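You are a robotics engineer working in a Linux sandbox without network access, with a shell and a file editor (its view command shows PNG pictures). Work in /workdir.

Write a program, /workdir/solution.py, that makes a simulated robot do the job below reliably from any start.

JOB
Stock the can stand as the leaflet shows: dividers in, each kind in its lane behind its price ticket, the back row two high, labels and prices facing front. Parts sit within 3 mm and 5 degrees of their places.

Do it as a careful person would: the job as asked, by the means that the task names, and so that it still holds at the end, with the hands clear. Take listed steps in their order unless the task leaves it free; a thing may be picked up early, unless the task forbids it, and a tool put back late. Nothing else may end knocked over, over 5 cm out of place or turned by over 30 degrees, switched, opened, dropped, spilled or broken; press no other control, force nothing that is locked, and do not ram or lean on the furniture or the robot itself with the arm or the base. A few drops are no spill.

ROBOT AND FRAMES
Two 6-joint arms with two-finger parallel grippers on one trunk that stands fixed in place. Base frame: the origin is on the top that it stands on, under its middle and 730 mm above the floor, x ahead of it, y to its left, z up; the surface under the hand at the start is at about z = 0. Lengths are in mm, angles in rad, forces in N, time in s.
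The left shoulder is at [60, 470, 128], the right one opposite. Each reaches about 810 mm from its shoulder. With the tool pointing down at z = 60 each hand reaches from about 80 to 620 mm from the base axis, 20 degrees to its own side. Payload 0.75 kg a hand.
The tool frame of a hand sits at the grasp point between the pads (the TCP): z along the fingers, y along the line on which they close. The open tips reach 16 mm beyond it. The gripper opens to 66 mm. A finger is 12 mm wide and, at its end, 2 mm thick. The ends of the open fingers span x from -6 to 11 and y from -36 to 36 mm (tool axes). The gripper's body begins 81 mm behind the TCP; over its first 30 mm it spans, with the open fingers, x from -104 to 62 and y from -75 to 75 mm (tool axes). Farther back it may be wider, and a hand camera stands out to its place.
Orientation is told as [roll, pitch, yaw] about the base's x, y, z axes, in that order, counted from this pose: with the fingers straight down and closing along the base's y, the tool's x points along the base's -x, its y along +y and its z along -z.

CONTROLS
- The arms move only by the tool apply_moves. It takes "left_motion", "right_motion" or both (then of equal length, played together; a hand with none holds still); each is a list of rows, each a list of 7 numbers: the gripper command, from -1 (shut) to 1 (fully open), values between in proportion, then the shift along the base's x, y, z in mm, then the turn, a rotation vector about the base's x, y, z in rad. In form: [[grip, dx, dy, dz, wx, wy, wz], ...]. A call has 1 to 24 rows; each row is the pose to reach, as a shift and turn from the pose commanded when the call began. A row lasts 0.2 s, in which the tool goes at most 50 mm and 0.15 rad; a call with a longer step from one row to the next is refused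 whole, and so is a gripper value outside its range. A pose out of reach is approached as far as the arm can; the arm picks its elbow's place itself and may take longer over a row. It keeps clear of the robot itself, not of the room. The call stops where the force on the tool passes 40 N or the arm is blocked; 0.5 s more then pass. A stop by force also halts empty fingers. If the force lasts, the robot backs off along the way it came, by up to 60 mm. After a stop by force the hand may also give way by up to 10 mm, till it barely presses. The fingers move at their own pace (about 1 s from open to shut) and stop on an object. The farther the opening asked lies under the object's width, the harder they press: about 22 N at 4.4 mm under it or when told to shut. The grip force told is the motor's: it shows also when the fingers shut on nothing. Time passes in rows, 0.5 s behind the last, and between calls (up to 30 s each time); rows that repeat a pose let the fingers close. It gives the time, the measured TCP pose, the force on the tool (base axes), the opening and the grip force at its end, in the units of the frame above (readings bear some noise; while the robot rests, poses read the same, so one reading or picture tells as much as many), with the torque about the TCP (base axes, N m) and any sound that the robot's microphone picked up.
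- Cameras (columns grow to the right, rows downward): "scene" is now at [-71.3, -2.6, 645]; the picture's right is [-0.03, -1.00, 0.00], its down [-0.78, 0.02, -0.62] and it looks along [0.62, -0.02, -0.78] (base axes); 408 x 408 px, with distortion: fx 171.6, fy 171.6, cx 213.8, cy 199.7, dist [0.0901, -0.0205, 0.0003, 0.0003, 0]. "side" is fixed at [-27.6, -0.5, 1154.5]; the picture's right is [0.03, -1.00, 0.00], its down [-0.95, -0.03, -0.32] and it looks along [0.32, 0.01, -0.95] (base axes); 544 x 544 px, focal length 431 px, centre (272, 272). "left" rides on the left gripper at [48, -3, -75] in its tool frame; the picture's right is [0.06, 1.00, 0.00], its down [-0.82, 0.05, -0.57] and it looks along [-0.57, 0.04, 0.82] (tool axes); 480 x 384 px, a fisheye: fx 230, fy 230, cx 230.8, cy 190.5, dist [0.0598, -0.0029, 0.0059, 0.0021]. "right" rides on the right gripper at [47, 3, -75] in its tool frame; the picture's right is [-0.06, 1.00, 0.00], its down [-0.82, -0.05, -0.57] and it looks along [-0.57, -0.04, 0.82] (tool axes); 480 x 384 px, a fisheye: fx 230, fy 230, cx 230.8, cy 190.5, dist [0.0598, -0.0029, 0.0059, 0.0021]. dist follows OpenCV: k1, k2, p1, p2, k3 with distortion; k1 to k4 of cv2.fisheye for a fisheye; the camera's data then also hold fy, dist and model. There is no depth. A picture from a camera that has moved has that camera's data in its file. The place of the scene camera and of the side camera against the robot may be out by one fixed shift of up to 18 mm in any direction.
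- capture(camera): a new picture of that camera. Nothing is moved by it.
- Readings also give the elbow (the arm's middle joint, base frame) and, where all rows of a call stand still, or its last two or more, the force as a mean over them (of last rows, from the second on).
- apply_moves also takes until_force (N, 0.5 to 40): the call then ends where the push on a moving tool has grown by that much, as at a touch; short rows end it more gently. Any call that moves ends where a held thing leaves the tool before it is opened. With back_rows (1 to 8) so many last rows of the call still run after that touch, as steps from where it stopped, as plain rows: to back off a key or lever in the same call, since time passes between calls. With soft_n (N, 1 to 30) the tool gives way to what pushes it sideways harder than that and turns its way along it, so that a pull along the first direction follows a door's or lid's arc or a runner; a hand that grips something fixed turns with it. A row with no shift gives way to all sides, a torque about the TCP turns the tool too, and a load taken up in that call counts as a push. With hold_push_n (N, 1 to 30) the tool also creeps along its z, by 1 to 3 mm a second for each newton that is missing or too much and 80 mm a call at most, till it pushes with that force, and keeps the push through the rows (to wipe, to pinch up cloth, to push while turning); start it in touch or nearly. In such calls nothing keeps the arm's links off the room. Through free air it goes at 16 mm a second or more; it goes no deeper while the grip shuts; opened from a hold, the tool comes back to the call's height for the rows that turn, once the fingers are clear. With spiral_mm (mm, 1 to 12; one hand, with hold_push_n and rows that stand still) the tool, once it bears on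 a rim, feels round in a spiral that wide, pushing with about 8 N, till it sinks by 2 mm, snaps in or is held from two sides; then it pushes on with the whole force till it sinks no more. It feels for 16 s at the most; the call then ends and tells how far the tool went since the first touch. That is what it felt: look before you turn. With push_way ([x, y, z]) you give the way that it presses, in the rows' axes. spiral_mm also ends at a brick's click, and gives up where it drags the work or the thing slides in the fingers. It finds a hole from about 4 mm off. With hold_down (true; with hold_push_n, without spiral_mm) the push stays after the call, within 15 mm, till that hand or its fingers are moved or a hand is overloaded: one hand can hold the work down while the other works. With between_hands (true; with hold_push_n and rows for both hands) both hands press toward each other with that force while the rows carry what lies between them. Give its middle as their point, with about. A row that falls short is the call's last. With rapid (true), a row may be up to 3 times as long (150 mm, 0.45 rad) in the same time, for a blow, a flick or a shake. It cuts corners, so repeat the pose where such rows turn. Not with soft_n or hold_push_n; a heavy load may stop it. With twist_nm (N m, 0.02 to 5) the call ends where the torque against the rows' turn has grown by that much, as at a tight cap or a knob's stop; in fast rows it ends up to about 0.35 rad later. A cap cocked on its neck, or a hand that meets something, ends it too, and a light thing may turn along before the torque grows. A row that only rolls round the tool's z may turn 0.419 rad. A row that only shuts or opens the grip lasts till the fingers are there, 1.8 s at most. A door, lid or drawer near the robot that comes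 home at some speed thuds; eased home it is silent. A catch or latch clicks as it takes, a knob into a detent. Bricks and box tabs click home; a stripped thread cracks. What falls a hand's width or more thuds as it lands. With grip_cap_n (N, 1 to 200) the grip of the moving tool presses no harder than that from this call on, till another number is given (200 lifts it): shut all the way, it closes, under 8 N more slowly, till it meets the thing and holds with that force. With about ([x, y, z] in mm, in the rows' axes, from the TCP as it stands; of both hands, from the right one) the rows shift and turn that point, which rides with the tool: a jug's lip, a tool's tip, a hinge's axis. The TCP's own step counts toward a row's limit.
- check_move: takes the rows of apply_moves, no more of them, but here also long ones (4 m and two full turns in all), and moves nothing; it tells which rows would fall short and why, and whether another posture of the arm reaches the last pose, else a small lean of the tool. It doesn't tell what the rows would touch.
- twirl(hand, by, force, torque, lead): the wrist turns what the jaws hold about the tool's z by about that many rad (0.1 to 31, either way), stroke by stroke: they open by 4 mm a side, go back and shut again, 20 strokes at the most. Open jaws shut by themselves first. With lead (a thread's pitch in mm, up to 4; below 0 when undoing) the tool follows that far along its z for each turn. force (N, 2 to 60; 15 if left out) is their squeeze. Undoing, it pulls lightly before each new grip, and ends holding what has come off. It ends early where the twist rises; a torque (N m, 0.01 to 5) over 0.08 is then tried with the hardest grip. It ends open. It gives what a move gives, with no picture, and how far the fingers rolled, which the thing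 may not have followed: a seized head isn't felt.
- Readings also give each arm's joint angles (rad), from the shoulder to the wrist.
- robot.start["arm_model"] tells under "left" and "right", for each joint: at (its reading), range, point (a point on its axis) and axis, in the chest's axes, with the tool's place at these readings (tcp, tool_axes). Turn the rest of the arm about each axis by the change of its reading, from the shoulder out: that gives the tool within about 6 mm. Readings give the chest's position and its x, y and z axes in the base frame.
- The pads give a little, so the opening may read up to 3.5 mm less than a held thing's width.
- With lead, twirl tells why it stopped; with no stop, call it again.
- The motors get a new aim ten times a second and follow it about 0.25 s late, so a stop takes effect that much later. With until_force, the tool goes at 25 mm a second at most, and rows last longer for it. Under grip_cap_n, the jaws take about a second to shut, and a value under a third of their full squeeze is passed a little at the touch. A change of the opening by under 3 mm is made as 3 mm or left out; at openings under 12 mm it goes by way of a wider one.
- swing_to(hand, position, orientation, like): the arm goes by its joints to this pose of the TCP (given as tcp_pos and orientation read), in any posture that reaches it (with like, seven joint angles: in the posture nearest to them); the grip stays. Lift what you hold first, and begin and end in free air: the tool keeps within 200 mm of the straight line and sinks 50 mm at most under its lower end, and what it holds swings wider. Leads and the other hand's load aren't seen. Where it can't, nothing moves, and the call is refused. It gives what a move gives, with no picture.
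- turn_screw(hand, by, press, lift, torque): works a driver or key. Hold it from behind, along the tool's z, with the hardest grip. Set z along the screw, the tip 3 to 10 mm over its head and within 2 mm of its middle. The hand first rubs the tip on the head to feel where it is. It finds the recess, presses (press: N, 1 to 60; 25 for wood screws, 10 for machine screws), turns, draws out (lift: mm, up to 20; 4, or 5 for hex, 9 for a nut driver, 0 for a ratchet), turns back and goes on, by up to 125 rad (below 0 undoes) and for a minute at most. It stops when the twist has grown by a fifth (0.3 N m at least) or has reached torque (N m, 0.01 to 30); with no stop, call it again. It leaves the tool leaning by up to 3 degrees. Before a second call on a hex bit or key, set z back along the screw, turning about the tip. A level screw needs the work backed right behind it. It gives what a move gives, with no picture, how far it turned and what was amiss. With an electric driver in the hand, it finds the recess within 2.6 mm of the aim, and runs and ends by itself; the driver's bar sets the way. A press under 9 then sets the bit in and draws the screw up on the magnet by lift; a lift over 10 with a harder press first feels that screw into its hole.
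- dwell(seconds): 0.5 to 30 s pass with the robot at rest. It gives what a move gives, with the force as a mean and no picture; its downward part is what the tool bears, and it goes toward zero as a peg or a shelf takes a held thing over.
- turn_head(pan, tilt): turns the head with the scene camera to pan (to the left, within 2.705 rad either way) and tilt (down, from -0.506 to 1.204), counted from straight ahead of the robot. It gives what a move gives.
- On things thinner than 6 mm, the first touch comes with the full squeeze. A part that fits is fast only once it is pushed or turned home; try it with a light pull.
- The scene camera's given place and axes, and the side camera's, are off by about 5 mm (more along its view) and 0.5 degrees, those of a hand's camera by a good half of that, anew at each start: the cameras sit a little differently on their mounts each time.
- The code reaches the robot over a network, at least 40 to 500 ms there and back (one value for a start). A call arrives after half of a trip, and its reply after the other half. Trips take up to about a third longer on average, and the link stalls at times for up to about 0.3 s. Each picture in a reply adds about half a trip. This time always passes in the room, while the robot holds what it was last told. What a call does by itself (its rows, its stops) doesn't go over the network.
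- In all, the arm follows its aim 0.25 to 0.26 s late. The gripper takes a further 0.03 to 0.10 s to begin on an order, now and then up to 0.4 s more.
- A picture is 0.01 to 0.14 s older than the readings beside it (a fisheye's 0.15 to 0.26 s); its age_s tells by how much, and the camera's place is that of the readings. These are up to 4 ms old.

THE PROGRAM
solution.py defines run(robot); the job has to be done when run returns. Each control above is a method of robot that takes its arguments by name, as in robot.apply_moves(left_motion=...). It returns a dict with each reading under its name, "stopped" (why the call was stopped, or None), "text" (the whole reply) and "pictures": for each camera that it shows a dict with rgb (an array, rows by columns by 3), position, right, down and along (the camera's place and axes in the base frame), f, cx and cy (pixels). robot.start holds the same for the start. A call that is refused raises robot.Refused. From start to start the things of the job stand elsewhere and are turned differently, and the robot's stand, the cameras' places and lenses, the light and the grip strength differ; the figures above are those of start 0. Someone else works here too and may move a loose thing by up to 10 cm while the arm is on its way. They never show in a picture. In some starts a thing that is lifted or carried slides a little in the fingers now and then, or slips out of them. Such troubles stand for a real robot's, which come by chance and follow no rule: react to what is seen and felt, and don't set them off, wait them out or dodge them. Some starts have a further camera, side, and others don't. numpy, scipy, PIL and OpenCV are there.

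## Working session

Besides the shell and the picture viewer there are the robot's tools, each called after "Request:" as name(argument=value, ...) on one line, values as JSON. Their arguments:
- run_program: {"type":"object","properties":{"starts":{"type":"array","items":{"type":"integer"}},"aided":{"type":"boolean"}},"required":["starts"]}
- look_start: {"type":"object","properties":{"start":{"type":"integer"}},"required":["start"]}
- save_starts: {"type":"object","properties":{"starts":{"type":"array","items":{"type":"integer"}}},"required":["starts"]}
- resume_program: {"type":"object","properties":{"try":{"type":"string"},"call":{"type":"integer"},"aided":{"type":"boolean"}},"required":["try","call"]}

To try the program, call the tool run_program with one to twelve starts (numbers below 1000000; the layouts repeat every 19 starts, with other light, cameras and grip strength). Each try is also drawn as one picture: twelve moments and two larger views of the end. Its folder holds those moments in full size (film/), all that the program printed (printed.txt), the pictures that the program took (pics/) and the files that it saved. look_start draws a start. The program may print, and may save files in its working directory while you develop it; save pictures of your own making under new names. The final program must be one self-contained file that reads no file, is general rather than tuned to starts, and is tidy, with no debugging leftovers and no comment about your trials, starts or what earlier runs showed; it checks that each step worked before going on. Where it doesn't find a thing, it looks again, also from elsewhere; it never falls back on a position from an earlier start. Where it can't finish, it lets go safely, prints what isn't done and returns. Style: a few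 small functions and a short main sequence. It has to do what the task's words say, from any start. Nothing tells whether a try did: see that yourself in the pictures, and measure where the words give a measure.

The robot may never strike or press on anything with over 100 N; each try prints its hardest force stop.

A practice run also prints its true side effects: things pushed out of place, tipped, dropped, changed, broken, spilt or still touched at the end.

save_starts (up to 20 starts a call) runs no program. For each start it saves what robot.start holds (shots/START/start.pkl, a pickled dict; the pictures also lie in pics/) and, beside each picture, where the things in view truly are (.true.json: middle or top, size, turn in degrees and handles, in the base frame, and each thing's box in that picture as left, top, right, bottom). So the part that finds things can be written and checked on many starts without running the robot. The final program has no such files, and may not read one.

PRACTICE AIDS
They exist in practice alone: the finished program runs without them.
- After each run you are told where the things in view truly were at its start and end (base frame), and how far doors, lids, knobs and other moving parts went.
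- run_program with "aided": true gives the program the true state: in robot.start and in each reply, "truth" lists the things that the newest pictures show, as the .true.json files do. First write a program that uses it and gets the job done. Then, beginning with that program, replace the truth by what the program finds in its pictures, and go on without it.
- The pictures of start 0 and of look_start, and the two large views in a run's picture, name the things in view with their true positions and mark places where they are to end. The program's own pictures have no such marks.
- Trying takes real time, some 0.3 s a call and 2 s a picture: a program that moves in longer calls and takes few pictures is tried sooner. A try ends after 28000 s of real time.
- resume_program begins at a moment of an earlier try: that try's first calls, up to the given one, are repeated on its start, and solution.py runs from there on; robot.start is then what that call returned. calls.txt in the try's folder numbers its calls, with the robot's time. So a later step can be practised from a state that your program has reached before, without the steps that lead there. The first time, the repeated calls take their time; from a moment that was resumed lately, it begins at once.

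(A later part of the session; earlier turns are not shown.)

```bash
cd /workdir; for s in 1 4 8 11; do grep TRIAL runs/019_start$s/dev.txt | sed -E 's/ +/ /g; s/\[ /[/g; s/ [0-9]+s\] TRIAL/]/; s/TRUE //g; s/yaw -?[0-9]+ //g; s/ z [0-9.]+//g; s/seen \[[^]]*\]//; s/\. / /g; s/\.\]/]/g' | sed "s/^/$s/" | cut -c1-125; done; grep -h SAID runs/019_start*/dev.txt | cut -d' ' -f3- | sed -E 's/[0-9.]+/N/g' | sort | uniq -c | cut -c1-400
```

```text
1[92] blue A from [-1.1 -1.5 2.4] to [7.3 -7.1 -3.5]  calls 1 [429 68 184] tilt 6 [426 71 98] tilt 1
1[106] blue B from [1.6 -0.9 1.9] to [3.1 -5.4 -0.6]  calls 5 [430 65 185] tilt 2 [423 70 97] tilt 0
1[118] blue C from [-1.3 0.4 -0.1] to [5.8 0.1 -0.5]  calls 5 [431 69 185] tilt 2 [425 69 98] tilt 2
1[125] blue A from [-1.2 -0.9 1.9] to [8.1 -2.4 -3.7]  calls 1 [431 68 183] tilt 4 [427 71 98] tilt 4
1[138] blue B from [-0 -0.7 -1.3] to [0.5 0.5 -2.8]  calls 1 [426 72 182] tilt 2 [425 73 97] tilt 0
1[146] blue C from [-0.8 -1 2 ] to [0.7 0.5 -3.4]  calls 1 [426 74 182] tilt 1 [426 74 97] tilt 0
1[153] blue A from [-2.2 -0.2 1.4] to [-4.5 4.3 -1.2]  calls 1 [420 81 185] tilt 3 [422 76 98] tilt 3
1[164] blue B from [-1.4 2.7 0.1] to [8.5 -2.1 -0.5]  calls 5 [432 72 185] tilt 5 [431 72 98] tilt 2
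1[171] blue C from [-0.6 -1.4 0 ] to [1.7 -3.1 -2.9]  calls 1 [430 70 182] tilt 1 [430 72 97] tilt 1
4[98] blue A from [2.9 -0.1 1.3] to [8.3 -2.6 -1.8]  calls 1 [434 21 185] tilt 6 [430 23 98] tilt 3
4[107] blue B from [-1.4 3.4 1.3] to [-1.7 -3 -2.7]  calls 2 [428 20 182] tilt 0 [428 21 97] tilt 0
4[117] blue C from [-1.1 -0.5 1.4] to [0.9 -1.9 -2.3]  calls 1 [430 21 182] tilt 0 [429 21 97] tilt 0
4[124] blue A from [0.4 -1.5 3.1] to [6.6 -7.1 -0.8]  calls 1 [433 16 185] tilt 2 [431 19 98] tilt 4
4[137] blue B from [-0.5 -1.3 1.3] to [4.3 -6.6 1.1]  calls 5 [431 15 185] tilt 3 [428 18 97] tilt 1
4[149] blue C from [0 -0.5 1.9] to [3.4 -8.8 -2.2]  calls 4 [430 12 181] tilt 0 [429 11 97] tilt 0
4[156] blue A from [1.1 0.3 2.6] to [2.4 -2.9 -0.5]  calls 1 [430 11 185] tilt 1 [429 11 97] tilt 0
4[165] blue B from [0 -0.2 5.8] to [0.6 -1 -2.4]  calls 3 [429 12 181] tilt 0 [429 12 97] tilt 0
4[179] blue C from [0.6 1 1.7] to [7.5 0.1 0.4]  calls 5 [435 13 185] tilt 4 [431 13 98] tilt 3
4[227] yellow A from [0 -0.8 0.6] to [9.5 8.9 -3.6]  calls 1 [430 -44 98] tilt 4
4[235] yellow B from [0.1 0.9 0.9] to [0.5 2.9 -3.1]  calls 1 [428 -46 97] tilt 0
4[246] yellow C from [0.9 -1.1 0.7] to [8.7 -0.5 -0.5]  calls 5 [431 -47 98] tilt 3
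4[255] yellow A from [-0.5 0.9 2.4] to [-1.4 -0.9 -3 ]  calls 1 [430 -46 97] tilt 0
4[269] yellow B from [-0.5 -1.3 1.4] to [12.5 1.1 0.2]  calls 5 [426 -49 97] tilt 0
4[276] yellow C from [0.6 1.1 0.3] to [0.9 0.4 -2.4]  calls 1 [427 -49 97] tilt 0
4[282] yellow A from [-0.9 -0.9 1.7] to [-0.5 3.4 -1.2]  calls 1 [425 -50 98] tilt 1
4[293] yellow B from [1.4 -1.8 1.2] to [6.5 4.3 0.2]  calls 5 [429 -47 98] tilt 2
4[300] yellow C from [2.2 0.5 2.3] to [2 -0.2 -2.7]  calls 1 [428 -49 97] tilt 0
4[343] green A from [-1.9 0.7 1 ] to [-1.9 -6.5 -3.8]  calls 1 [425 -186 98] tilt 2
4[354] green B from [0.8 0.6 2.4] to [0.2 1.4 -1.1]  calls 5 [427 -183 98] tilt 3
4[360] green C from [0.3 0.5 1.1] to [0.8 -1.3 -4.2]  calls 1 [427 -184 97] tilt 0
4[367] green A from [-0.1 -0.1 -0 ] to [-1.7 -6.7 -5.1]  calls 1 [426 -186 98] tilt 3
8[99] blue A from [1 -0.2 0.1] to [0.4 0.3 -2.3]  calls 1 [428 75 184] tilt 4 [429 74 98] tilt 1
8[111] blue B from [-0.6 -0.1 0.2] to [7.8 -3.4 0.4]  calls 5 [436 70 185] tilt 4 [430 72 98] tilt 1
8[123] blue C from [-0.1 -2 0.3] to [0.6 0.5 -3.3]  calls 3 [429 73 182] tilt 1 [429 73 97] tilt 0
8[131] blue A from [1.7 -0.1 2.2] to [2 -6.9 -3.9]  calls 1 [427 67 182] tilt 2 [427 70 98] tilt 2
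8[143] blue B from [3.6 0.1 0.4] to [2.2 0.6 -0.5]  calls 5 [426 72 185] tilt 3 [426 72 97] tilt 1
8[154] blue C from [1.3 -3 3.2] to [-0.7 -2.4 -1.2]  calls 5 [425 70 185] tilt 1 [426 72 97] tilt 0
8[161] blue A from [-0.8 3 0.6] to [-3.5 4.6 -0.5]  calls 1 [420 79 185] tilt 5 [424 74 98] tilt 2
8[173] blue B from [0.5 -2.3 0.5] to [5.6 -7.4 0.6]  calls 5 [429 67 186] tilt 1 [426 72 98] tilt 3
8[180] blue C from [-0.9 1.3 -2.2] to [-0.2 -2.1 -2.8]  calls 1 [425 71 182] tilt 0 [425 72 97] tilt 0
8[229] yellow A from [2.4 2 2.7] to [6.5 5.4 0.9]  calls 1 [430 5 98] tilt 2
8[244] yellow B from [0 1 2.2] to [2.1 5.5 1.6]  calls 5 [431 6 98] tilt 4
8[257] yellow C from [1.7 0.6 2.1] to [8.5 10.1 1.6]  calls 5 [431 4 97] tilt 0
8[264] yellow A from [1.6 2.2 1.9] to [3.8 7.8 0.4]  calls 1 [431 6 98] tilt 2
8[280] yellow B from [1.1 1.4 1.8] to [1.8 0.2 -2.2]  calls 5 [431 6 97] tilt 0
8[293] yellow C from [0.5 0.6 1.9] to [5.2 6.9 -2 ]  calls 5 [431 7 98] tilt 2
8[303] yellow A from [1.8 -0.9 2.3] to [1.1 -3.1 0.7]  calls 1 [430 4 98] tilt 2
8[314] yellow B from [0.6 -1.4 1.9] to [4.9 2.2 0.7]  calls 5 [430 9 97] tilt 0
8[326] yellow C from [1.2 -0.3 2.3] to [11.7 9 0.8]  calls 5 [431 9 97] tilt 0
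8[371] green A from [-1.3 -0.5 1.7] to [3.5 7.5 -2.1]  calls 1 [426 -130 98] tilt 3
8[386] green B from [-1.3 -3.2 1.6] to [8.1 4.6 -2.1]  calls 5 [428 -131 98] tilt 2
8[397] green C from [0.5 -0.1 -1.6] to [3.9 5.3 -2.1]  calls 5 [429 -129 97] tilt 1
8[404] green A from [-1.3 0.5 1.3] to [3.6 -2.1 -2.6]  calls 1 [429 -131 98] tilt 2
8[417] green B from [1.3 1.1 4.5] to [1.6 2.3 1.3]  calls 5 [431 -130 97] tilt 1
8[428] green C from [3.5 1.3 2.7] to [0.6 2.1 0.9]  calls 5 [431 -130 97] tilt 0
8[439] green A from [1.8 2.4 3.8] to [4 7.8 -3 ]  calls 1 [431 -127 98] tilt 3
8[449] green B from [0.7 -0.8 1.7] to [1.5 0.2 1 ]  calls 5 [429 -128 97] tilt 0
8[460] green C from [1.5 -1.3 1.7] to [-1.7 1.2 0.4]  calls 5 [430 -126 97] tilt 1
11[98] blue A from [-0.6 2.6 -0.1] to [-2 -0.6 -4.4]  calls 1 [423 68 182] tilt 1 [425 70 97] tilt 1
11[110] blue B from [4.7 -1.4 5.7] to [7.3 -2.4 0.1]  calls 5 [432 66 185] tilt 4 [426 70 97] tilt 1
11[125] blue C from [2.5 -1.6 2 ] to [-0.6 -6.2 -1 ]  calls 5 [425 63 185] tilt 2 [425 67 98] tilt 4
11[134] blue A from [-0.2 1.1 0.8] to [6 -1 -2.7]  calls 1 [430 71 184] tilt 7 [425 73 98] tilt 2
11[145] blue B from [-0.2 1.3 0.5] to [7.7 -5 0.8]  calls 5 [433 67 186] tilt 0 [428 71 99] tilt 5
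11[156] blue C from [0.5 0.9 2 ] to [-0.4 1.8 -3 ]  calls 1 [426 73 182] tilt 1 [425 74 97] tilt 0
11[166] blue A from [-0.3 1.3 0.5] to [-1 -0.5 -1.9]  calls 1 [426 71 184] tilt 4 [427 71 98] tilt 1
11[177] blue B from [-1.3 -0.2 2.6] to [1.6 0 -2.9]  calls 1 [427 71 182] tilt 0 [427 71 97] tilt 0
11[183] blue C from [-1.3 1 -0.1] to [0.6 -0.1 -3.1]  calls 1 [428 70 182] tilt 0 [427 71 97] tilt 0
11[233] yellow A from [0.3 -1.4 1.2] to [3.4 0.5 -1.7]  calls 1 [425 -1 97] tilt 0
11[249] yellow B from [1.2 1.1 1.4] to [10.8 12.5 1.2]  calls 5 [423 0 97] tilt 0
11[259] yellow C from [1.4 1 1 ] to [5.4 6.9 1.8]  calls 5 [426 2 99] tilt 4
      3 SAID ['the left tool went since the first touch: [-N, -N, -N]']
      4 SAID ['the left tool went since the first touch: [-N, N, -N]']
      3 SAID ['the left tool went since the first touch: [N, -N, -N]']
      2 SAID ['the left tool went since the first touch: [N, N, -N]']
      3 SAID ['the right tool went since the first touch: [-N, -N, -N]']
      4 SAID ['the right tool went since the first touch: [-N, N, -N]']
      3 SAID ['the right tool went since the first touch: [N, -N, -N]']
      2 SAID ['the right tool went since the first touch: [N, N, -N]']
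```

```bash
cd /workdir && cat build.sh && wc -l src/*.py dev/*.py && ls
```

```text
#!/bin/bash
# build.sh [dev main files]: no argument = final program
cd /workdir; cat src/*.py > core.py
if [ $# = 0 ]; then cp core.py solution.py; else cat core.py dev/tail.py "$@" > solution.py; fi
python3 -c "import ast;ast.parse(open('/workdir/solution.py').read())" && python3 -c "import core"
  106 src/10_geometry.py
  201 src/20_shapes.py
  163 src/30_vision.py
  112 src/35_finding.py
   23 src/36_inks.py
   37 src/37_labels.py
  195 src/40_arm.py
  108 src/50_scene.py
  113 src/60_planning.py
  226 src/70_skills.py
   63 src/80_job.py
   42 dev/base.py
   18 dev/e1.py
   25 dev/e2.py
   14 dev/e3.py
   18 dev/e4.py
   13 dev/e5.py
   12 dev/m1.py
   17 dev/m2.py
   35 dev/m3.py
   96 dev/tail.py
 1637 total
__pycache__
ba0.py
build.sh
core.py
crop.py
dev
fits.py
found.pkl
geo.py
kin.py
kinfits.pkl
kinfits2.pkl
lab.pkl
lab.py
lagfit.pkl
lags.pkl
layouts.pkl
lg
load.py
mklab.py
mont.py
pba.py
pics
plot.py
ps.pkl
runs
shots
show.py
solution.py
src
stands.pkl
start0
t1.py
t10.py
t11.py
t12.py
t13.py
t2.py
t20.py
t21.py
t22.py
t23.py
t24.py
t25.py
t26.py
t27.py
t28.py
t29.py
t3.py
t30.py
t31.py
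t32.py
t33.py
t34.py
t35.py
t4.py
t5.py
t6.py
t7.py
t8.py
t9.py
v
vis.py
```

```bash
cd /workdir && cat src/10_geometry.py src/20_shapes.py src/30_vision.py
```

```text
"""Stocks the can stand: dividers, price tickets, back row, front row, top row.

All places are given in the stand's frame: the origin is on the table under the middle of the
stand's front, x points to its back, y to the robot's left, z up. A part's frame has its origin
in the middle of its foot and lies parallel to the stand's when the part is in its place.
"""
import collections
import functools
import itertools

import cv2
import numpy as np
from scipy.linalg import block_diag
from scipy.spatial import ConvexHull
from scipy.spatial.transform import Rotation

DEG = np.pi / 180


# ---------------------------------------------------------------- poses

def pose(shift=(0, 0, 0), turn=(0, 0, 0)):
    """A 4 x 4 pose from a shift and a rotation vector."""
    T = np.eye(4)
    T[:3, :3] = cv2.Rodrigues(np.array(turn, float))[0]
    T[:3, 3] = shift
    return T


def flat(x, y, z=0.0, yaw=0.0):
    return pose((x, y, z), (0, 0, yaw))


def frame(origin, axes):
    """The pose with this origin and these (rounded) axes."""
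    u, _, v = np.linalg.svd(np.array(axes, float).T)
    T = pose(origin)
    T[:3, :3] = u @ v
    return T


def inv(T):
    back = np.eye(4)
    back[:3, :3] = T[:3, :3].T
    back[:3, 3] = -T[:3, :3].T @ T[:3, 3]
    return back


def carry(T, points):
    return np.asarray(points, float) @ T[:3, :3].T + T[:3, 3]


def six(T):
    """A pose as shift and rotation vector."""
    return np.concatenate([T[:3, 3], Rotation.from_matrix(T[:3, :3]).as_rotvec()])


def gap(A, B):
    """The shift and turn that lead from pose A to pose B, in the outer frame's axes."""
    return np.concatenate([B[:3, 3] - A[:3, 3], six(B @ inv(A))[3:]])


def moved(T, step):
    """Pose T shifted, and turned about its own origin, in the outer frame's axes."""
    step = np.concatenate([step, np.zeros(6 - len(step))])
    return pose(T[:3, 3] + step[:3], step[3:]) @ pose(-T[:3, 3]) @ T


def yaw_of(T):
    return np.arctan2(T[1, 0] - T[0, 1], T[0, 0] + T[1, 1])


def wrap(angle):
    return (angle + np.pi) % (2 * np.pi) - np.pi


def doubt(shift, turn, about=np.eye(4)):
    """Covariance of a pose from deviations (mm, degrees) along the axes of the frame 'about'."""
    R = about[:3, :3]
    lever = np.block([[R, np.cross(about[:3, 3], R.T).T], [np.zeros((3, 3)), R]])
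    sigma = np.concatenate([np.broadcast_to(shift, 3), np.broadcast_to(turn, 3) * DEG])
    return lever @ np.diag(sigma ** 2) @ lever.T


DOWN = np.diag([-1.0, 1.0, -1.0, 1.0])


def hand_pose(point, heading, tilt):
    """Fingertips at a point, pointing down and tilted toward the heading; they close across it."""
    return flat(*point, heading) @ pose(turn=(0, -tilt, 0)) @ DOWN



def heading_of(tips):
    return np.arctan2(tips[1, 1], tips[0, 1]) - np.pi / 2


def raised(T, height):
    return moved(T, (0, 0, height))


def between(A, B, pace):
    """Poses on the straight way from A to B, about 'pace' mm apart."""
    step = gap(A, B)
    count = int(max(np.linalg.norm(step[:3]) / pace, np.linalg.norm(step[3:]) / 0.12)) + 1
    return [moved(A, step * (i + 1) / count) for i in range(count)]

# ---------------------------------------------------------------- shapes of the things

PITCH, LIP_BACK, RAIL_FRONT, RAIL_BACK, WALL_FRONT, WALL_BACK = 68.2, 20.3, 82.4, 100.3, 162.6, 174.9
LIP_TOP, FRONT_FLOOR, RAIL_TOP, BACK_FLOOR, WALL_TOP = 27.1, 17.4, 60.6, 52.9, 100.1
INNER, OUTER, TICKET_SLOT = 132.7, 142.0, 10.2
CAN_RADIUS, CAN_HEIGHT, TICKET_HEIGHT = 26.5, 88.0, 40.0
LABEL_RADIUS, LABEL_LOW, LABEL_HIGH = 26.1, 4.1, 83.6
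TURNS = np.arange(-180, 180) * DEG
DIVIDER_SIDE = [(-70, 0), (70, 0), (70, 90), (24.5, 90), (-70, 40)]


class Shape:
    """Convex solids, and sample points on the edges that a camera sees of them."""

    def __init__(self, name=""):
        self.name, self.solids, self.lifted, self.plain = name, [], self, False
        self.samples, self.shell, self.core = np.zeros((0, 3, 3)), np.zeros((0, 3)), np.zeros((0, 3))

    def solid(self, corners, step=9.0):
        hull = ConvexHull(np.array(corners, float))
        self.solids.append(np.unique(hull.equations.round(6), axis=0))
        for i, j in {tuple(sorted(pair)) for face in hull.simplices for pair in itertools.combinations(face, 2)}:
            a, b = hull.points[[i, j]]
            self.shell = np.concatenate([self.shell, np.linspace(a, b, int(np.linalg.norm(b - a) / step) + 2)])
        self.shell = self.shell[np.unique((self.shell / 3).round(), axis=0, return_index=True)[1]]
        self.middle = (self.shell.min(0) + self.shell.max(0)) / 2
        self.radius = np.linalg.norm(self.shell - self.middle, axis=1).max()

    def prism(self, side, y0, y1):
        self.solid([(x, y, z) for x, z in side for y in (y0, y1)])

    def box(self, x0, x1, y0, y1, top):
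        self.prism([(x0, 0), (x1, 0), (x1, top), (x0, top)], y0, y1)

    def line(self, *corners, dark=(0, 0, 0), step=4.0, weight=1):
        """Adds edges; 'dark' points to their darker side where that is known."""
        for a, b in itertools.pairwise(np.array(corners, float)):
            length = np.linalg.norm(b - a)
            shares = np.linspace(0, 1, max(1, int(length / step)) + 2)[1:-1]
            rows = [(a + share * (b - a), (b - a) / length * step * weight, dark) for share in shares]
            self.samples = np.concatenate([self.samples, rows])

    def edges(self, eye):
        """The samples (point, step along the edge, darker side) in view; a plain shape shows only its outline."""
        points = self.samples[:, 0]
        return self.samples[~self.hides(eye, points + self.plain * (points - eye), -0.1 if self.plain else -0.3)]

    def skin(self, eye):
        """Points at which the shape shows its colour."""
        return self.core

    def distance(self, points):
        """About how far the points lie outside the shape; negative within it."""
        return np.min([(planes[:, :3] @ points.T + planes[:, 3:]).max(0) for planes in self.solids], 0)

    def hides(self, eye, points, grow):
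        """Which points lie behind or within the shape, grown by some mm, as seen from the eye."""
        hit, rays, to_middle = np.zeros(len(points), bool), points - eye, self.middle - eye
        share = np.clip(rays @ to_middle / (rays ** 2).sum(1), 0, 1)
        near = ((share[:, None] * rays - to_middle) ** 2).sum(1) < (self.radius + 3) ** 2
        for planes in self.solids if near.any() else []:
            rate = planes[:, :3] @ rays[near].T
            rate[np.abs(rate) < 1e-9] = 1e-9
            reach = (grow - planes[:, 3] - planes[:, :3] @ eye)[:, None] / rate
            enter = np.where(rate < 0, reach, 0).max(0, initial=0)
            hit[near] |= enter < np.where(rate > 0, reach, 1).min(0, initial=1)
        return hit


class CanShape(Shape):
    """A can: its outline depends on where it is seen from."""

    def __init__(self):
        super().__init__("can")
        self.solid(np.concatenate([self.ring(TURNS[::24], z, CAN_RADIUS)[:, 0] for z in (0, CAN_HEIGHT)]), 30.0)
        self.heart, self.girth = (0, 0, 55), 27.0

    @staticmethod
    def ring(angles, z, radius=LABEL_RADIUS):
        c, s, z = np.broadcast_arrays(np.cos(angles), np.sin(angles), z)
        return np.array([radius * c, radius * s, z, -2 * s, 2 * c] + [0 * z] * 4).T.reshape(-1, 3, 3)

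    def skin(self, eye):
        half = np.arccos(min(1.0, 1.5 * CAN_RADIUS / np.hypot(eye[0], eye[1])))
        turns = np.arctan2(eye[1], eye[0]) + np.arange(-half, half, 0.15)
        return np.concatenate([self.ring(turns, z)[:, 0] for z in (40, 59, 63, 79)])

    def edges(self, eye):
        facing = np.arctan2(eye[1], eye[0])
        half = np.arccos(min(1.0, CAN_RADIUS / np.hypot(eye[0], eye[1])))
        turns = np.linspace(-np.pi, np.pi, 80, endpoint=False)
        front = np.abs(turns) < half - 0.15
        parts = [self.ring(facing + turns[front], z) for z in (LABEL_LOW, LABEL_HIGH)]
        rim = np.abs(turns) > half if eye[2] > CAN_HEIGHT else front
        parts.append(self.ring(facing + turns[rim], CAN_HEIGHT - 0.5, CAN_RADIUS))
        for side in (-half, half) if half > 0.3 else ():
            parts.append(self.ring(facing + side, np.arange(7, 80, 3.0)))
            parts[-1][:, 1] = (0, 0, 3)
        return np.concatenate(parts)


def stand_shape():
    shape = Shape()
    shape.box(0, LIP_BACK, -INNER, INNER, LIP_TOP)
    shape.box(WALL_FRONT, WALL_BACK, -INNER, INNER, WALL_TOP)
    for x, z in (0, 0), (0, LIP_TOP), (LIP_BACK, LIP_TOP), (WALL_FRONT, WALL_TOP), (WALL_BACK, WALL_TOP):
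        shape.line((x, -INNER, z), (x, INNER, z))
    front = [(LIP_BACK, FRONT_FLOOR), (RAIL_FRONT, FRONT_FLOOR), (RAIL_FRONT, RAIL_TOP), (RAIL_BACK, RAIL_TOP)]
    back = [(RAIL_BACK, BACK_FLOOR), (WALL_FRONT, BACK_FLOOR)]
    for lane in range(4):
        middle = (1.5 - lane) * PITCH
        right, left = middle - PITCH / 2 + 3.35, middle + PITCH / 2 - 3.35
        for (x0, top), (x1, _) in front[:2], front[2:], back:
            shape.box(x0, x1, right, left, top)
        for x, z in front[1:] + back[1:]:
            shape.line((x, right, z), (x, left, z))
        for y, slot in (right, -int(lane < 3)), (left, int(lane > 0)):
            for steps in front, back:
                shape.line(*[(x, y, z) for x, z in steps], dark=(0, slot, 0))
        for side in -1, 1:
            x, y = TICKET_SLOT + 1.8 * side, middle + 25.9 * side
            shape.line((x, middle - 25.9, LIP_TOP), (x, middle + 25.9, LIP_TOP), dark=(-side, 0, 0))
            shape.line((TICKET_SLOT - 2, y, LIP_TOP), (TICKET_SLOT + 2, y, LIP_TOP), dark=(0, -side, 0))
    wall = [(0.3, 0), (WALL_BACK, 0), (WALL_BACK, WALL_TOP), (129.5, WALL_TOP), (0.3, 45.6)]
    inside = [(WALL_FRONT, BACK_FLOOR), (WALL_FRONT, WALL_TOP)] + wall[3:] + [(0.3, LIP_TOP)]
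    for side in -1, 1:
        shape.prism(wall, side * INNER, side * OUTER)
        shape.line(*[(x, side * OUTER, z) for x, z in wall + wall[:1]])
        shape.line(*[(x, side * INNER, z) for x, z in inside])
    return shape


def divider_shape():
    shape = Shape("divider")
    shape.prism(DIVIDER_SIDE, -3, 3)
    shape.core = np.array([(x, 0, z) for x in range(-60, 61, 12) for z in range(30, min(86, 71 + x // 2), 10)], float)
    shape.heart, shape.girth = (0, 0, 60), 4.0
    for y in -3, 3:
        shape.line(*[(x, y, z) for x, z in [(45, 0)] + DIVIDER_SIDE[1:] + [(-70, 0), (-45, 0)]], step=2.5)
    for x, z in DIVIDER_SIDE[0], DIVIDER_SIDE[2]:
        shape.line((x, -2, z), (x, 2, z), step=1.0, weight=4)
    return shape


def ticket_shape(hidden=13):
    """A ticket whose foot is hidden in a slot; 'lifted' is the same without that."""
    shape = Shape("ticket")
    shape.box(-1.5, 1.5, -25, 25, TICKET_HEIGHT)
    shape.core = np.array([(0, y, z) for y in range(-22, 23, 4) for z in range(18, 39, 5)], float)
    shape.heart, shape.girth = (0, 0, 30), 6.0
    for x in -1.5, 1.5:
        shape.line((x, -25, hidden), (x, -25, TICKET_HEIGHT), (x, 25, TICKET_HEIGHT), (x, 25, hidden), step=2.0)
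    for y, z in itertools.product((-25, 25), [TICKET_HEIGHT] if hidden else [0, TICKET_HEIGHT]):
        shape.line((-1, y, z), (1, y, z), step=0.6, weight=5 if hidden else 12)
    if hidden:
        shape.lifted, shape.plain = ticket_shape(0), True
    return shape


@functools.cache
def finger_shape(opening):
    """Both fingers in the fingertips' frame: z along them, y as they close, x toward the camera."""
    shape = Shape()
    wedge = [(x, y, 0) for x in (-4.8, 4.8) for y in (0, 2.3)]
    wedge += [(x, y, z) for x, z, outer in ((15.5, -53, 25), (9, -69, 30), (-30, -69, 30)) for y in (6.7, outer)]
    root = [(15, -53), (23, -59), (25, -67), (21, -77), (17, -100), (-31, -100), (-31, -69)]
    for side in -1, 1:
        put = np.diag([1.0, side, 1.0, 1.0]) @ pose((0, opening / 2, 0))
        shape.solid(carry(put, wedge))
        shape.solid(carry(put, [(x, y, z) for x, z in root for y in (6.5, 33)]))
        shape.line(*carry(put, [(-30, 6.9, -68.7), (-4.8, -0.1, 0), (4.8, -0.1, 0)]), step=1.5)
        shape.line(*carry(put, [(4.8, 2.3, 0), (12.9, 19.25, -39.75)]), step=1.5)
    shape.edges = lambda eye: shape.samples
    return shape


def body_shape():
    """The gripper's body and its camera, in the fingertips' frame."""
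    shape = Shape()
    for xs, ys, zs in ((-107, 59), (-75, 75), (-96, -130)), ((30, 60), (-24, 24), (-83, -130)):
        shape.solid(list(itertools.product(xs, ys, zs)), 25.0)
    return shape


def hand_points(opening):
    return np.concatenate([finger_shape(opening).shell, BODY.shell])


def bounds_shape():
    """Room that the hands keep out of: the leaflets behind the work and the neighbouring job on its left."""
    shape = Shape()
    for foot, y0, y1 in (198, -200, 200), (222, 270, 800):
        shape.solid([(foot + x, y, z) for x, z in ((0, 0), (210, 420), (210, 0)) for y in (y0, y1)], 500.0)
    shape.solid([(x, y, z) for x in (-80, 180) for y, z in ((540, 0), (540, 145), (620, 215), (800, 215), (800, 0))], 500.0)
    return shape


BODY, BOUNDS = body_shape(), bounds_shape()
STAND, DIVIDER, TICKET, CAN = stand_shape(), divider_shape(), ticket_shape(), CanShape()


# ---------------------------------------------------------------- fitting shapes to pictures

class View:
    """A picture, its lens, its camera's pose, and the things known to stand in the way."""

    def __init__(self, picture):
        self.rgb = picture["rgb"]
        self.told = frame(picture["position"], [picture["right"], picture["down"], picture["along"]])
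        self.pose = self.told
        self.fisheye = picture.get("model") == "fisheye"
        self.dist = np.concatenate([picture.get("dist", []), np.zeros(4)])
        self.focal = np.array([picture["f"], picture.get("fy", picture["f"])])
        self.centre = np.array([picture["cx"], picture["cy"]]) - 0.5
        smooth = cv2.GaussianBlur(self.rgb.astype(np.float32), (0, 0), 0.7)
        self.hsv = cv2.split(cv2.cvtColor(smooth / 255, cv2.COLOR_RGB2HSV))
        log = np.log(smooth + 40)
        red, green, blue = log.transpose(2, 0, 1)
        self.tones = np.dstack([log.mean(2), 0.7 * (red - green), 0.7 * (blue - (red + green) / 2)])
        self.in_hand, self.around, self.edge_maps = [], [], {}

    def pixels(self, T, points):
        """Where points of the frame T show."""
        local = (inv(self.pose) @ T).astype(np.float32)
        x, y, z = local[:3, :3] @ np.float32(points).reshape(-1, 3).T + local[:3, 3:]
        off, k = np.sqrt(x * x + y * y) + 1e-6, self.dist.tolist()
        t = np.arctan2(off, z) if self.fisheye else np.minimum(off / np.maximum(z, 1e-3), 1.9)
        tt = t * t
        bent = t / off * (1 + tt * (k[0] + tt * (k[1] + self.fisheye * tt * (k[2] + tt * k[3]))))
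        return (np.stack([x * bent, y * bent], -1) * self.focal + self.centre).reshape(*np.shape(points)[:-1], 2)

    def inside(self, uv):
        framed = np.all((uv > 4) & (uv < np.array(self.rgb.shape[1::-1]) - 5), -1)
        return framed & (np.linalg.norm(uv - self.centre, axis=-1) < (250 if self.fisheye else 999))

    def eye(self, T):
        return (inv(T) @ self.pose)[:3, 3]

    def shows(self, T, points, but=None):
        """Which points of the frame T are in the picture and not hidden by anything known."""
        seen = self.inside(self.pixels(T, points))
        blocks = self.around + [(key, shape, self.pose @ P, grow) for key, shape, P, grow in self.in_hand]
        for key, shape, P, grow in blocks:
            if key is not but:
                seen[seen] = ~shape.hides(self.eye(P), carry(inv(P) @ T, points[seen]), grow)
        return seen

    def edge_map(self, blur):
        """Strength of the edges across each of eight directions, less its local level."""
        if blur not in self.edge_maps:
            gx, gy = (cv2.Sobel(self.tones, cv2.CV_32F, i, 1 - i, scale=1 / 8) for i in (1, 0))
            maps = []
            for c, s in [(float(np.cos(a)), float(np.sin(a))) for a in np.arange(8) * np.pi / 8]:
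                across, along = ((gx * c + gy * s) ** 2).sum(2), ((gy * c - gx * s) ** 2).sum(2)
                strength = np.maximum(across - 2 * along, 0) / (across + 0.03 ** 2)
                maps.append(cv2.GaussianBlur(strength, (0, 0), blur) - cv2.GaussianBlur(strength, (0, 0), 3 * blur + 1))
            self.edge_maps[blur] = np.array(maps)
        return self.edge_maps[blur]


def sample(image, uv):
    uv = uv.astype(np.float32)
    return cv2.remap(image, uv[..., 0], uv[..., 1], cv2.INTER_LINEAR, borderMode=cv2.BORDER_REPLICATE)


def outline(view, shape, T, but):
    """The shape's visible edge samples: points, pixels, unit normals, darker side, weight."""
    samples = shape.edges(view.eye(T))
    points, along, dark = samples[view.shows(T, samples[:, 0], but)].transpose(1, 0, 2)
    uv = view.pixels(T, points)
    tangent = (view.pixels(T, points + 0.1 * along) - uv) * 10
    length = np.linalg.norm(tangent, axis=1) + 1e-9
    normal = tangent[:, ::-1] * (-1, 1) / length[:, None]
    darker = np.sign(((view.pixels(T, points + dark) - uv) * normal).sum(1).round(3))
    return points, uv, normal, darker, np.minimum(length / 4, 1)


def edge_peaks(view, uv, normal, darker, reach):
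    """Offsets, strengths and darker sides of the picture's edges along each normal."""
    steps = np.arange(-reach - 2, reach + 3.0)
    line = uv[:, None] + steps[:, None] * normal[:, None]
    profile = sum(sample(view.tones, line + k * normal[:, None, ::-1] * (1, -1)) for k in (-1.5, 0, 1.5)) / 3
    slope = (profile[:, 2:] - profile[:, :-2]) / 2
    signed = np.maximum(-darker[:, None] * slope[..., 0], 0)
    rise = np.where(darker[:, None] == 0, np.linalg.norm(slope, axis=2), signed)
    a, b, c = rise[:, :-2], rise[:, 1:-1], rise[:, 2:]
    peak = (b > a) & (b >= c)
    offset = steps[2:-2] + peak * 0.5 * (a - c) / np.minimum(a - 2 * b + c, -1e-9)
    return offset, peak * b ** 2 / (b ** 2 + 0.03 ** 2), -np.tanh(slope[:, 1:-1, 0] / 0.15)


class Fit:
    """A shape's pose in a picture, the share of its outline found there, and how firmly that fixes it."""

    def __init__(self, T, support=0.0, amount=0.0, firmness=np.zeros((6, 6))):
        self.pose, self.support, self.amount, self.firmness = T, support, amount, firmness


def refine(view, shape, start, prior, spread, but, reaches):
    """Draws the shape's outline onto the nearest edges of the picture, weighed against the prior pose.

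    Bright things look a little larger than they are; that glow is fitted as a seventh unknown.
    """
    T, pull = start, block_diag(np.linalg.inv(spread), 1 / 0.4 ** 2)
    for reach in reaches:
        points, uv, normal, darker, weight = outline(view, shape, T, but)
        if len(points) < 8:
            return Fit(start)
        offset, strength, glow = edge_peaks(view, uv, normal, darker, reach)
        flow = np.stack([((view.pixels(T @ pose(e[:3], e[3:]), points) - uv) * normal).sum(1) / e.sum()
                         for e in np.diag([0.2] * 3 + [0.002] * 3)], 1)
        away, step = np.append(six(inv(prior) @ T), -0.15), np.append(np.zeros(6), 0.15)
        for width in np.geomspace(reach / 2, max(reach / 6, 0.6), 6):
            match = strength * np.exp(-0.5 * ((offset - glow * step[6] - (flow @ step[:6])[:, None]) / width) ** 2)
            found = match.sum(1) + 1e-9
            trust = weight * found / (found + 0.15) / (2 * width) ** 2
            rows = np.column_stack([flow, (match * glow).sum(1) / found])
            normals = rows.T @ (rows * trust[:, None])
            step = np.linalg.solve(normals + pull, rows.T @ (trust * (match * offset).sum(1) / found) - pull @ away)
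        T = T @ pose(step[:3], step[3:6])
    firmness = normals[:6, :6] - np.outer(normals[6, :6], normals[6, :6]) / (normals + pull)[6, 6]
    return Fit(T, np.minimum(found, 1) @ weight / weight.sum(), weight.sum(), firmness)


def edge_scores(view, shape, T, steps, but, blur):
    """How well the shape's outline meets edges after each of many small steps (shift, turn) from T."""
    points, _, normal, _, weight = outline(view, shape, T, but)
    if weight.sum() < 4:
        return np.zeros(len(steps))
    some = np.searchsorted(np.cumsum(weight), np.linspace(0.01, 0.99, min(90, len(points))) * weight.sum())
    way = np.round(np.arctan2(normal[some, 1], normal[some, 0]) * 8 / np.pi).astype(int) % 8
    turns = Rotation.from_rotvec(steps[:, 3:]).as_matrix()
    uv = view.pixels(T, points[some] @ turns.transpose(0, 2, 1) + steps[:, None, :3])
    u, v = np.clip(uv.round().astype(int), 0, np.array(view.rgb.shape[1::-1]) - 1).transpose(2, 0, 1)
    return view.edge_map(blur)[way, v, u].mean(1)


def locate(view, shape, prior, spread, but=None, draws=0):
    """The best fit of a shape near a prior pose; with draws, that many poses of the spread are tried first."""
    starts = [prior]
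    if draws:
        steps = np.random.default_rng(0).multivariate_normal(np.zeros(6), spread, draws)
        best = np.argsort(-edge_scores(view, shape, prior, steps, but, 2.0 if view.fisheye else 1.0))[:6]
        starts += [prior @ pose(step[:3], step[3:]) for step in steps[best]]
    reaches = (8, 4, 3) if view.fisheye else (3, 2)
    fits = [refine(view, shape, start, prior, spread, but, reaches) for start in starts]
    return max(fits, key=lambda fit: fit.support - 0.002 * oddness(prior, fit.pose, spread))


def relocate(view, shape, prior, spread, wide, but, good=0.55):
    """Fits a shape near its prior pose; where that is not good, also much farther from it."""
    fit = locate(view, shape, prior, spread, but, draws=600)
    if fit.support < good:
        far = locate(view, shape, prior, wide, but, draws=6000)
        if far.support > max(0.42, fit.support + 0.1):
            return far
    return fit


def oddness(prior, T, spread):
    away = six(inv(prior) @ T)
    return away @ np.linalg.solve(spread, away)
```

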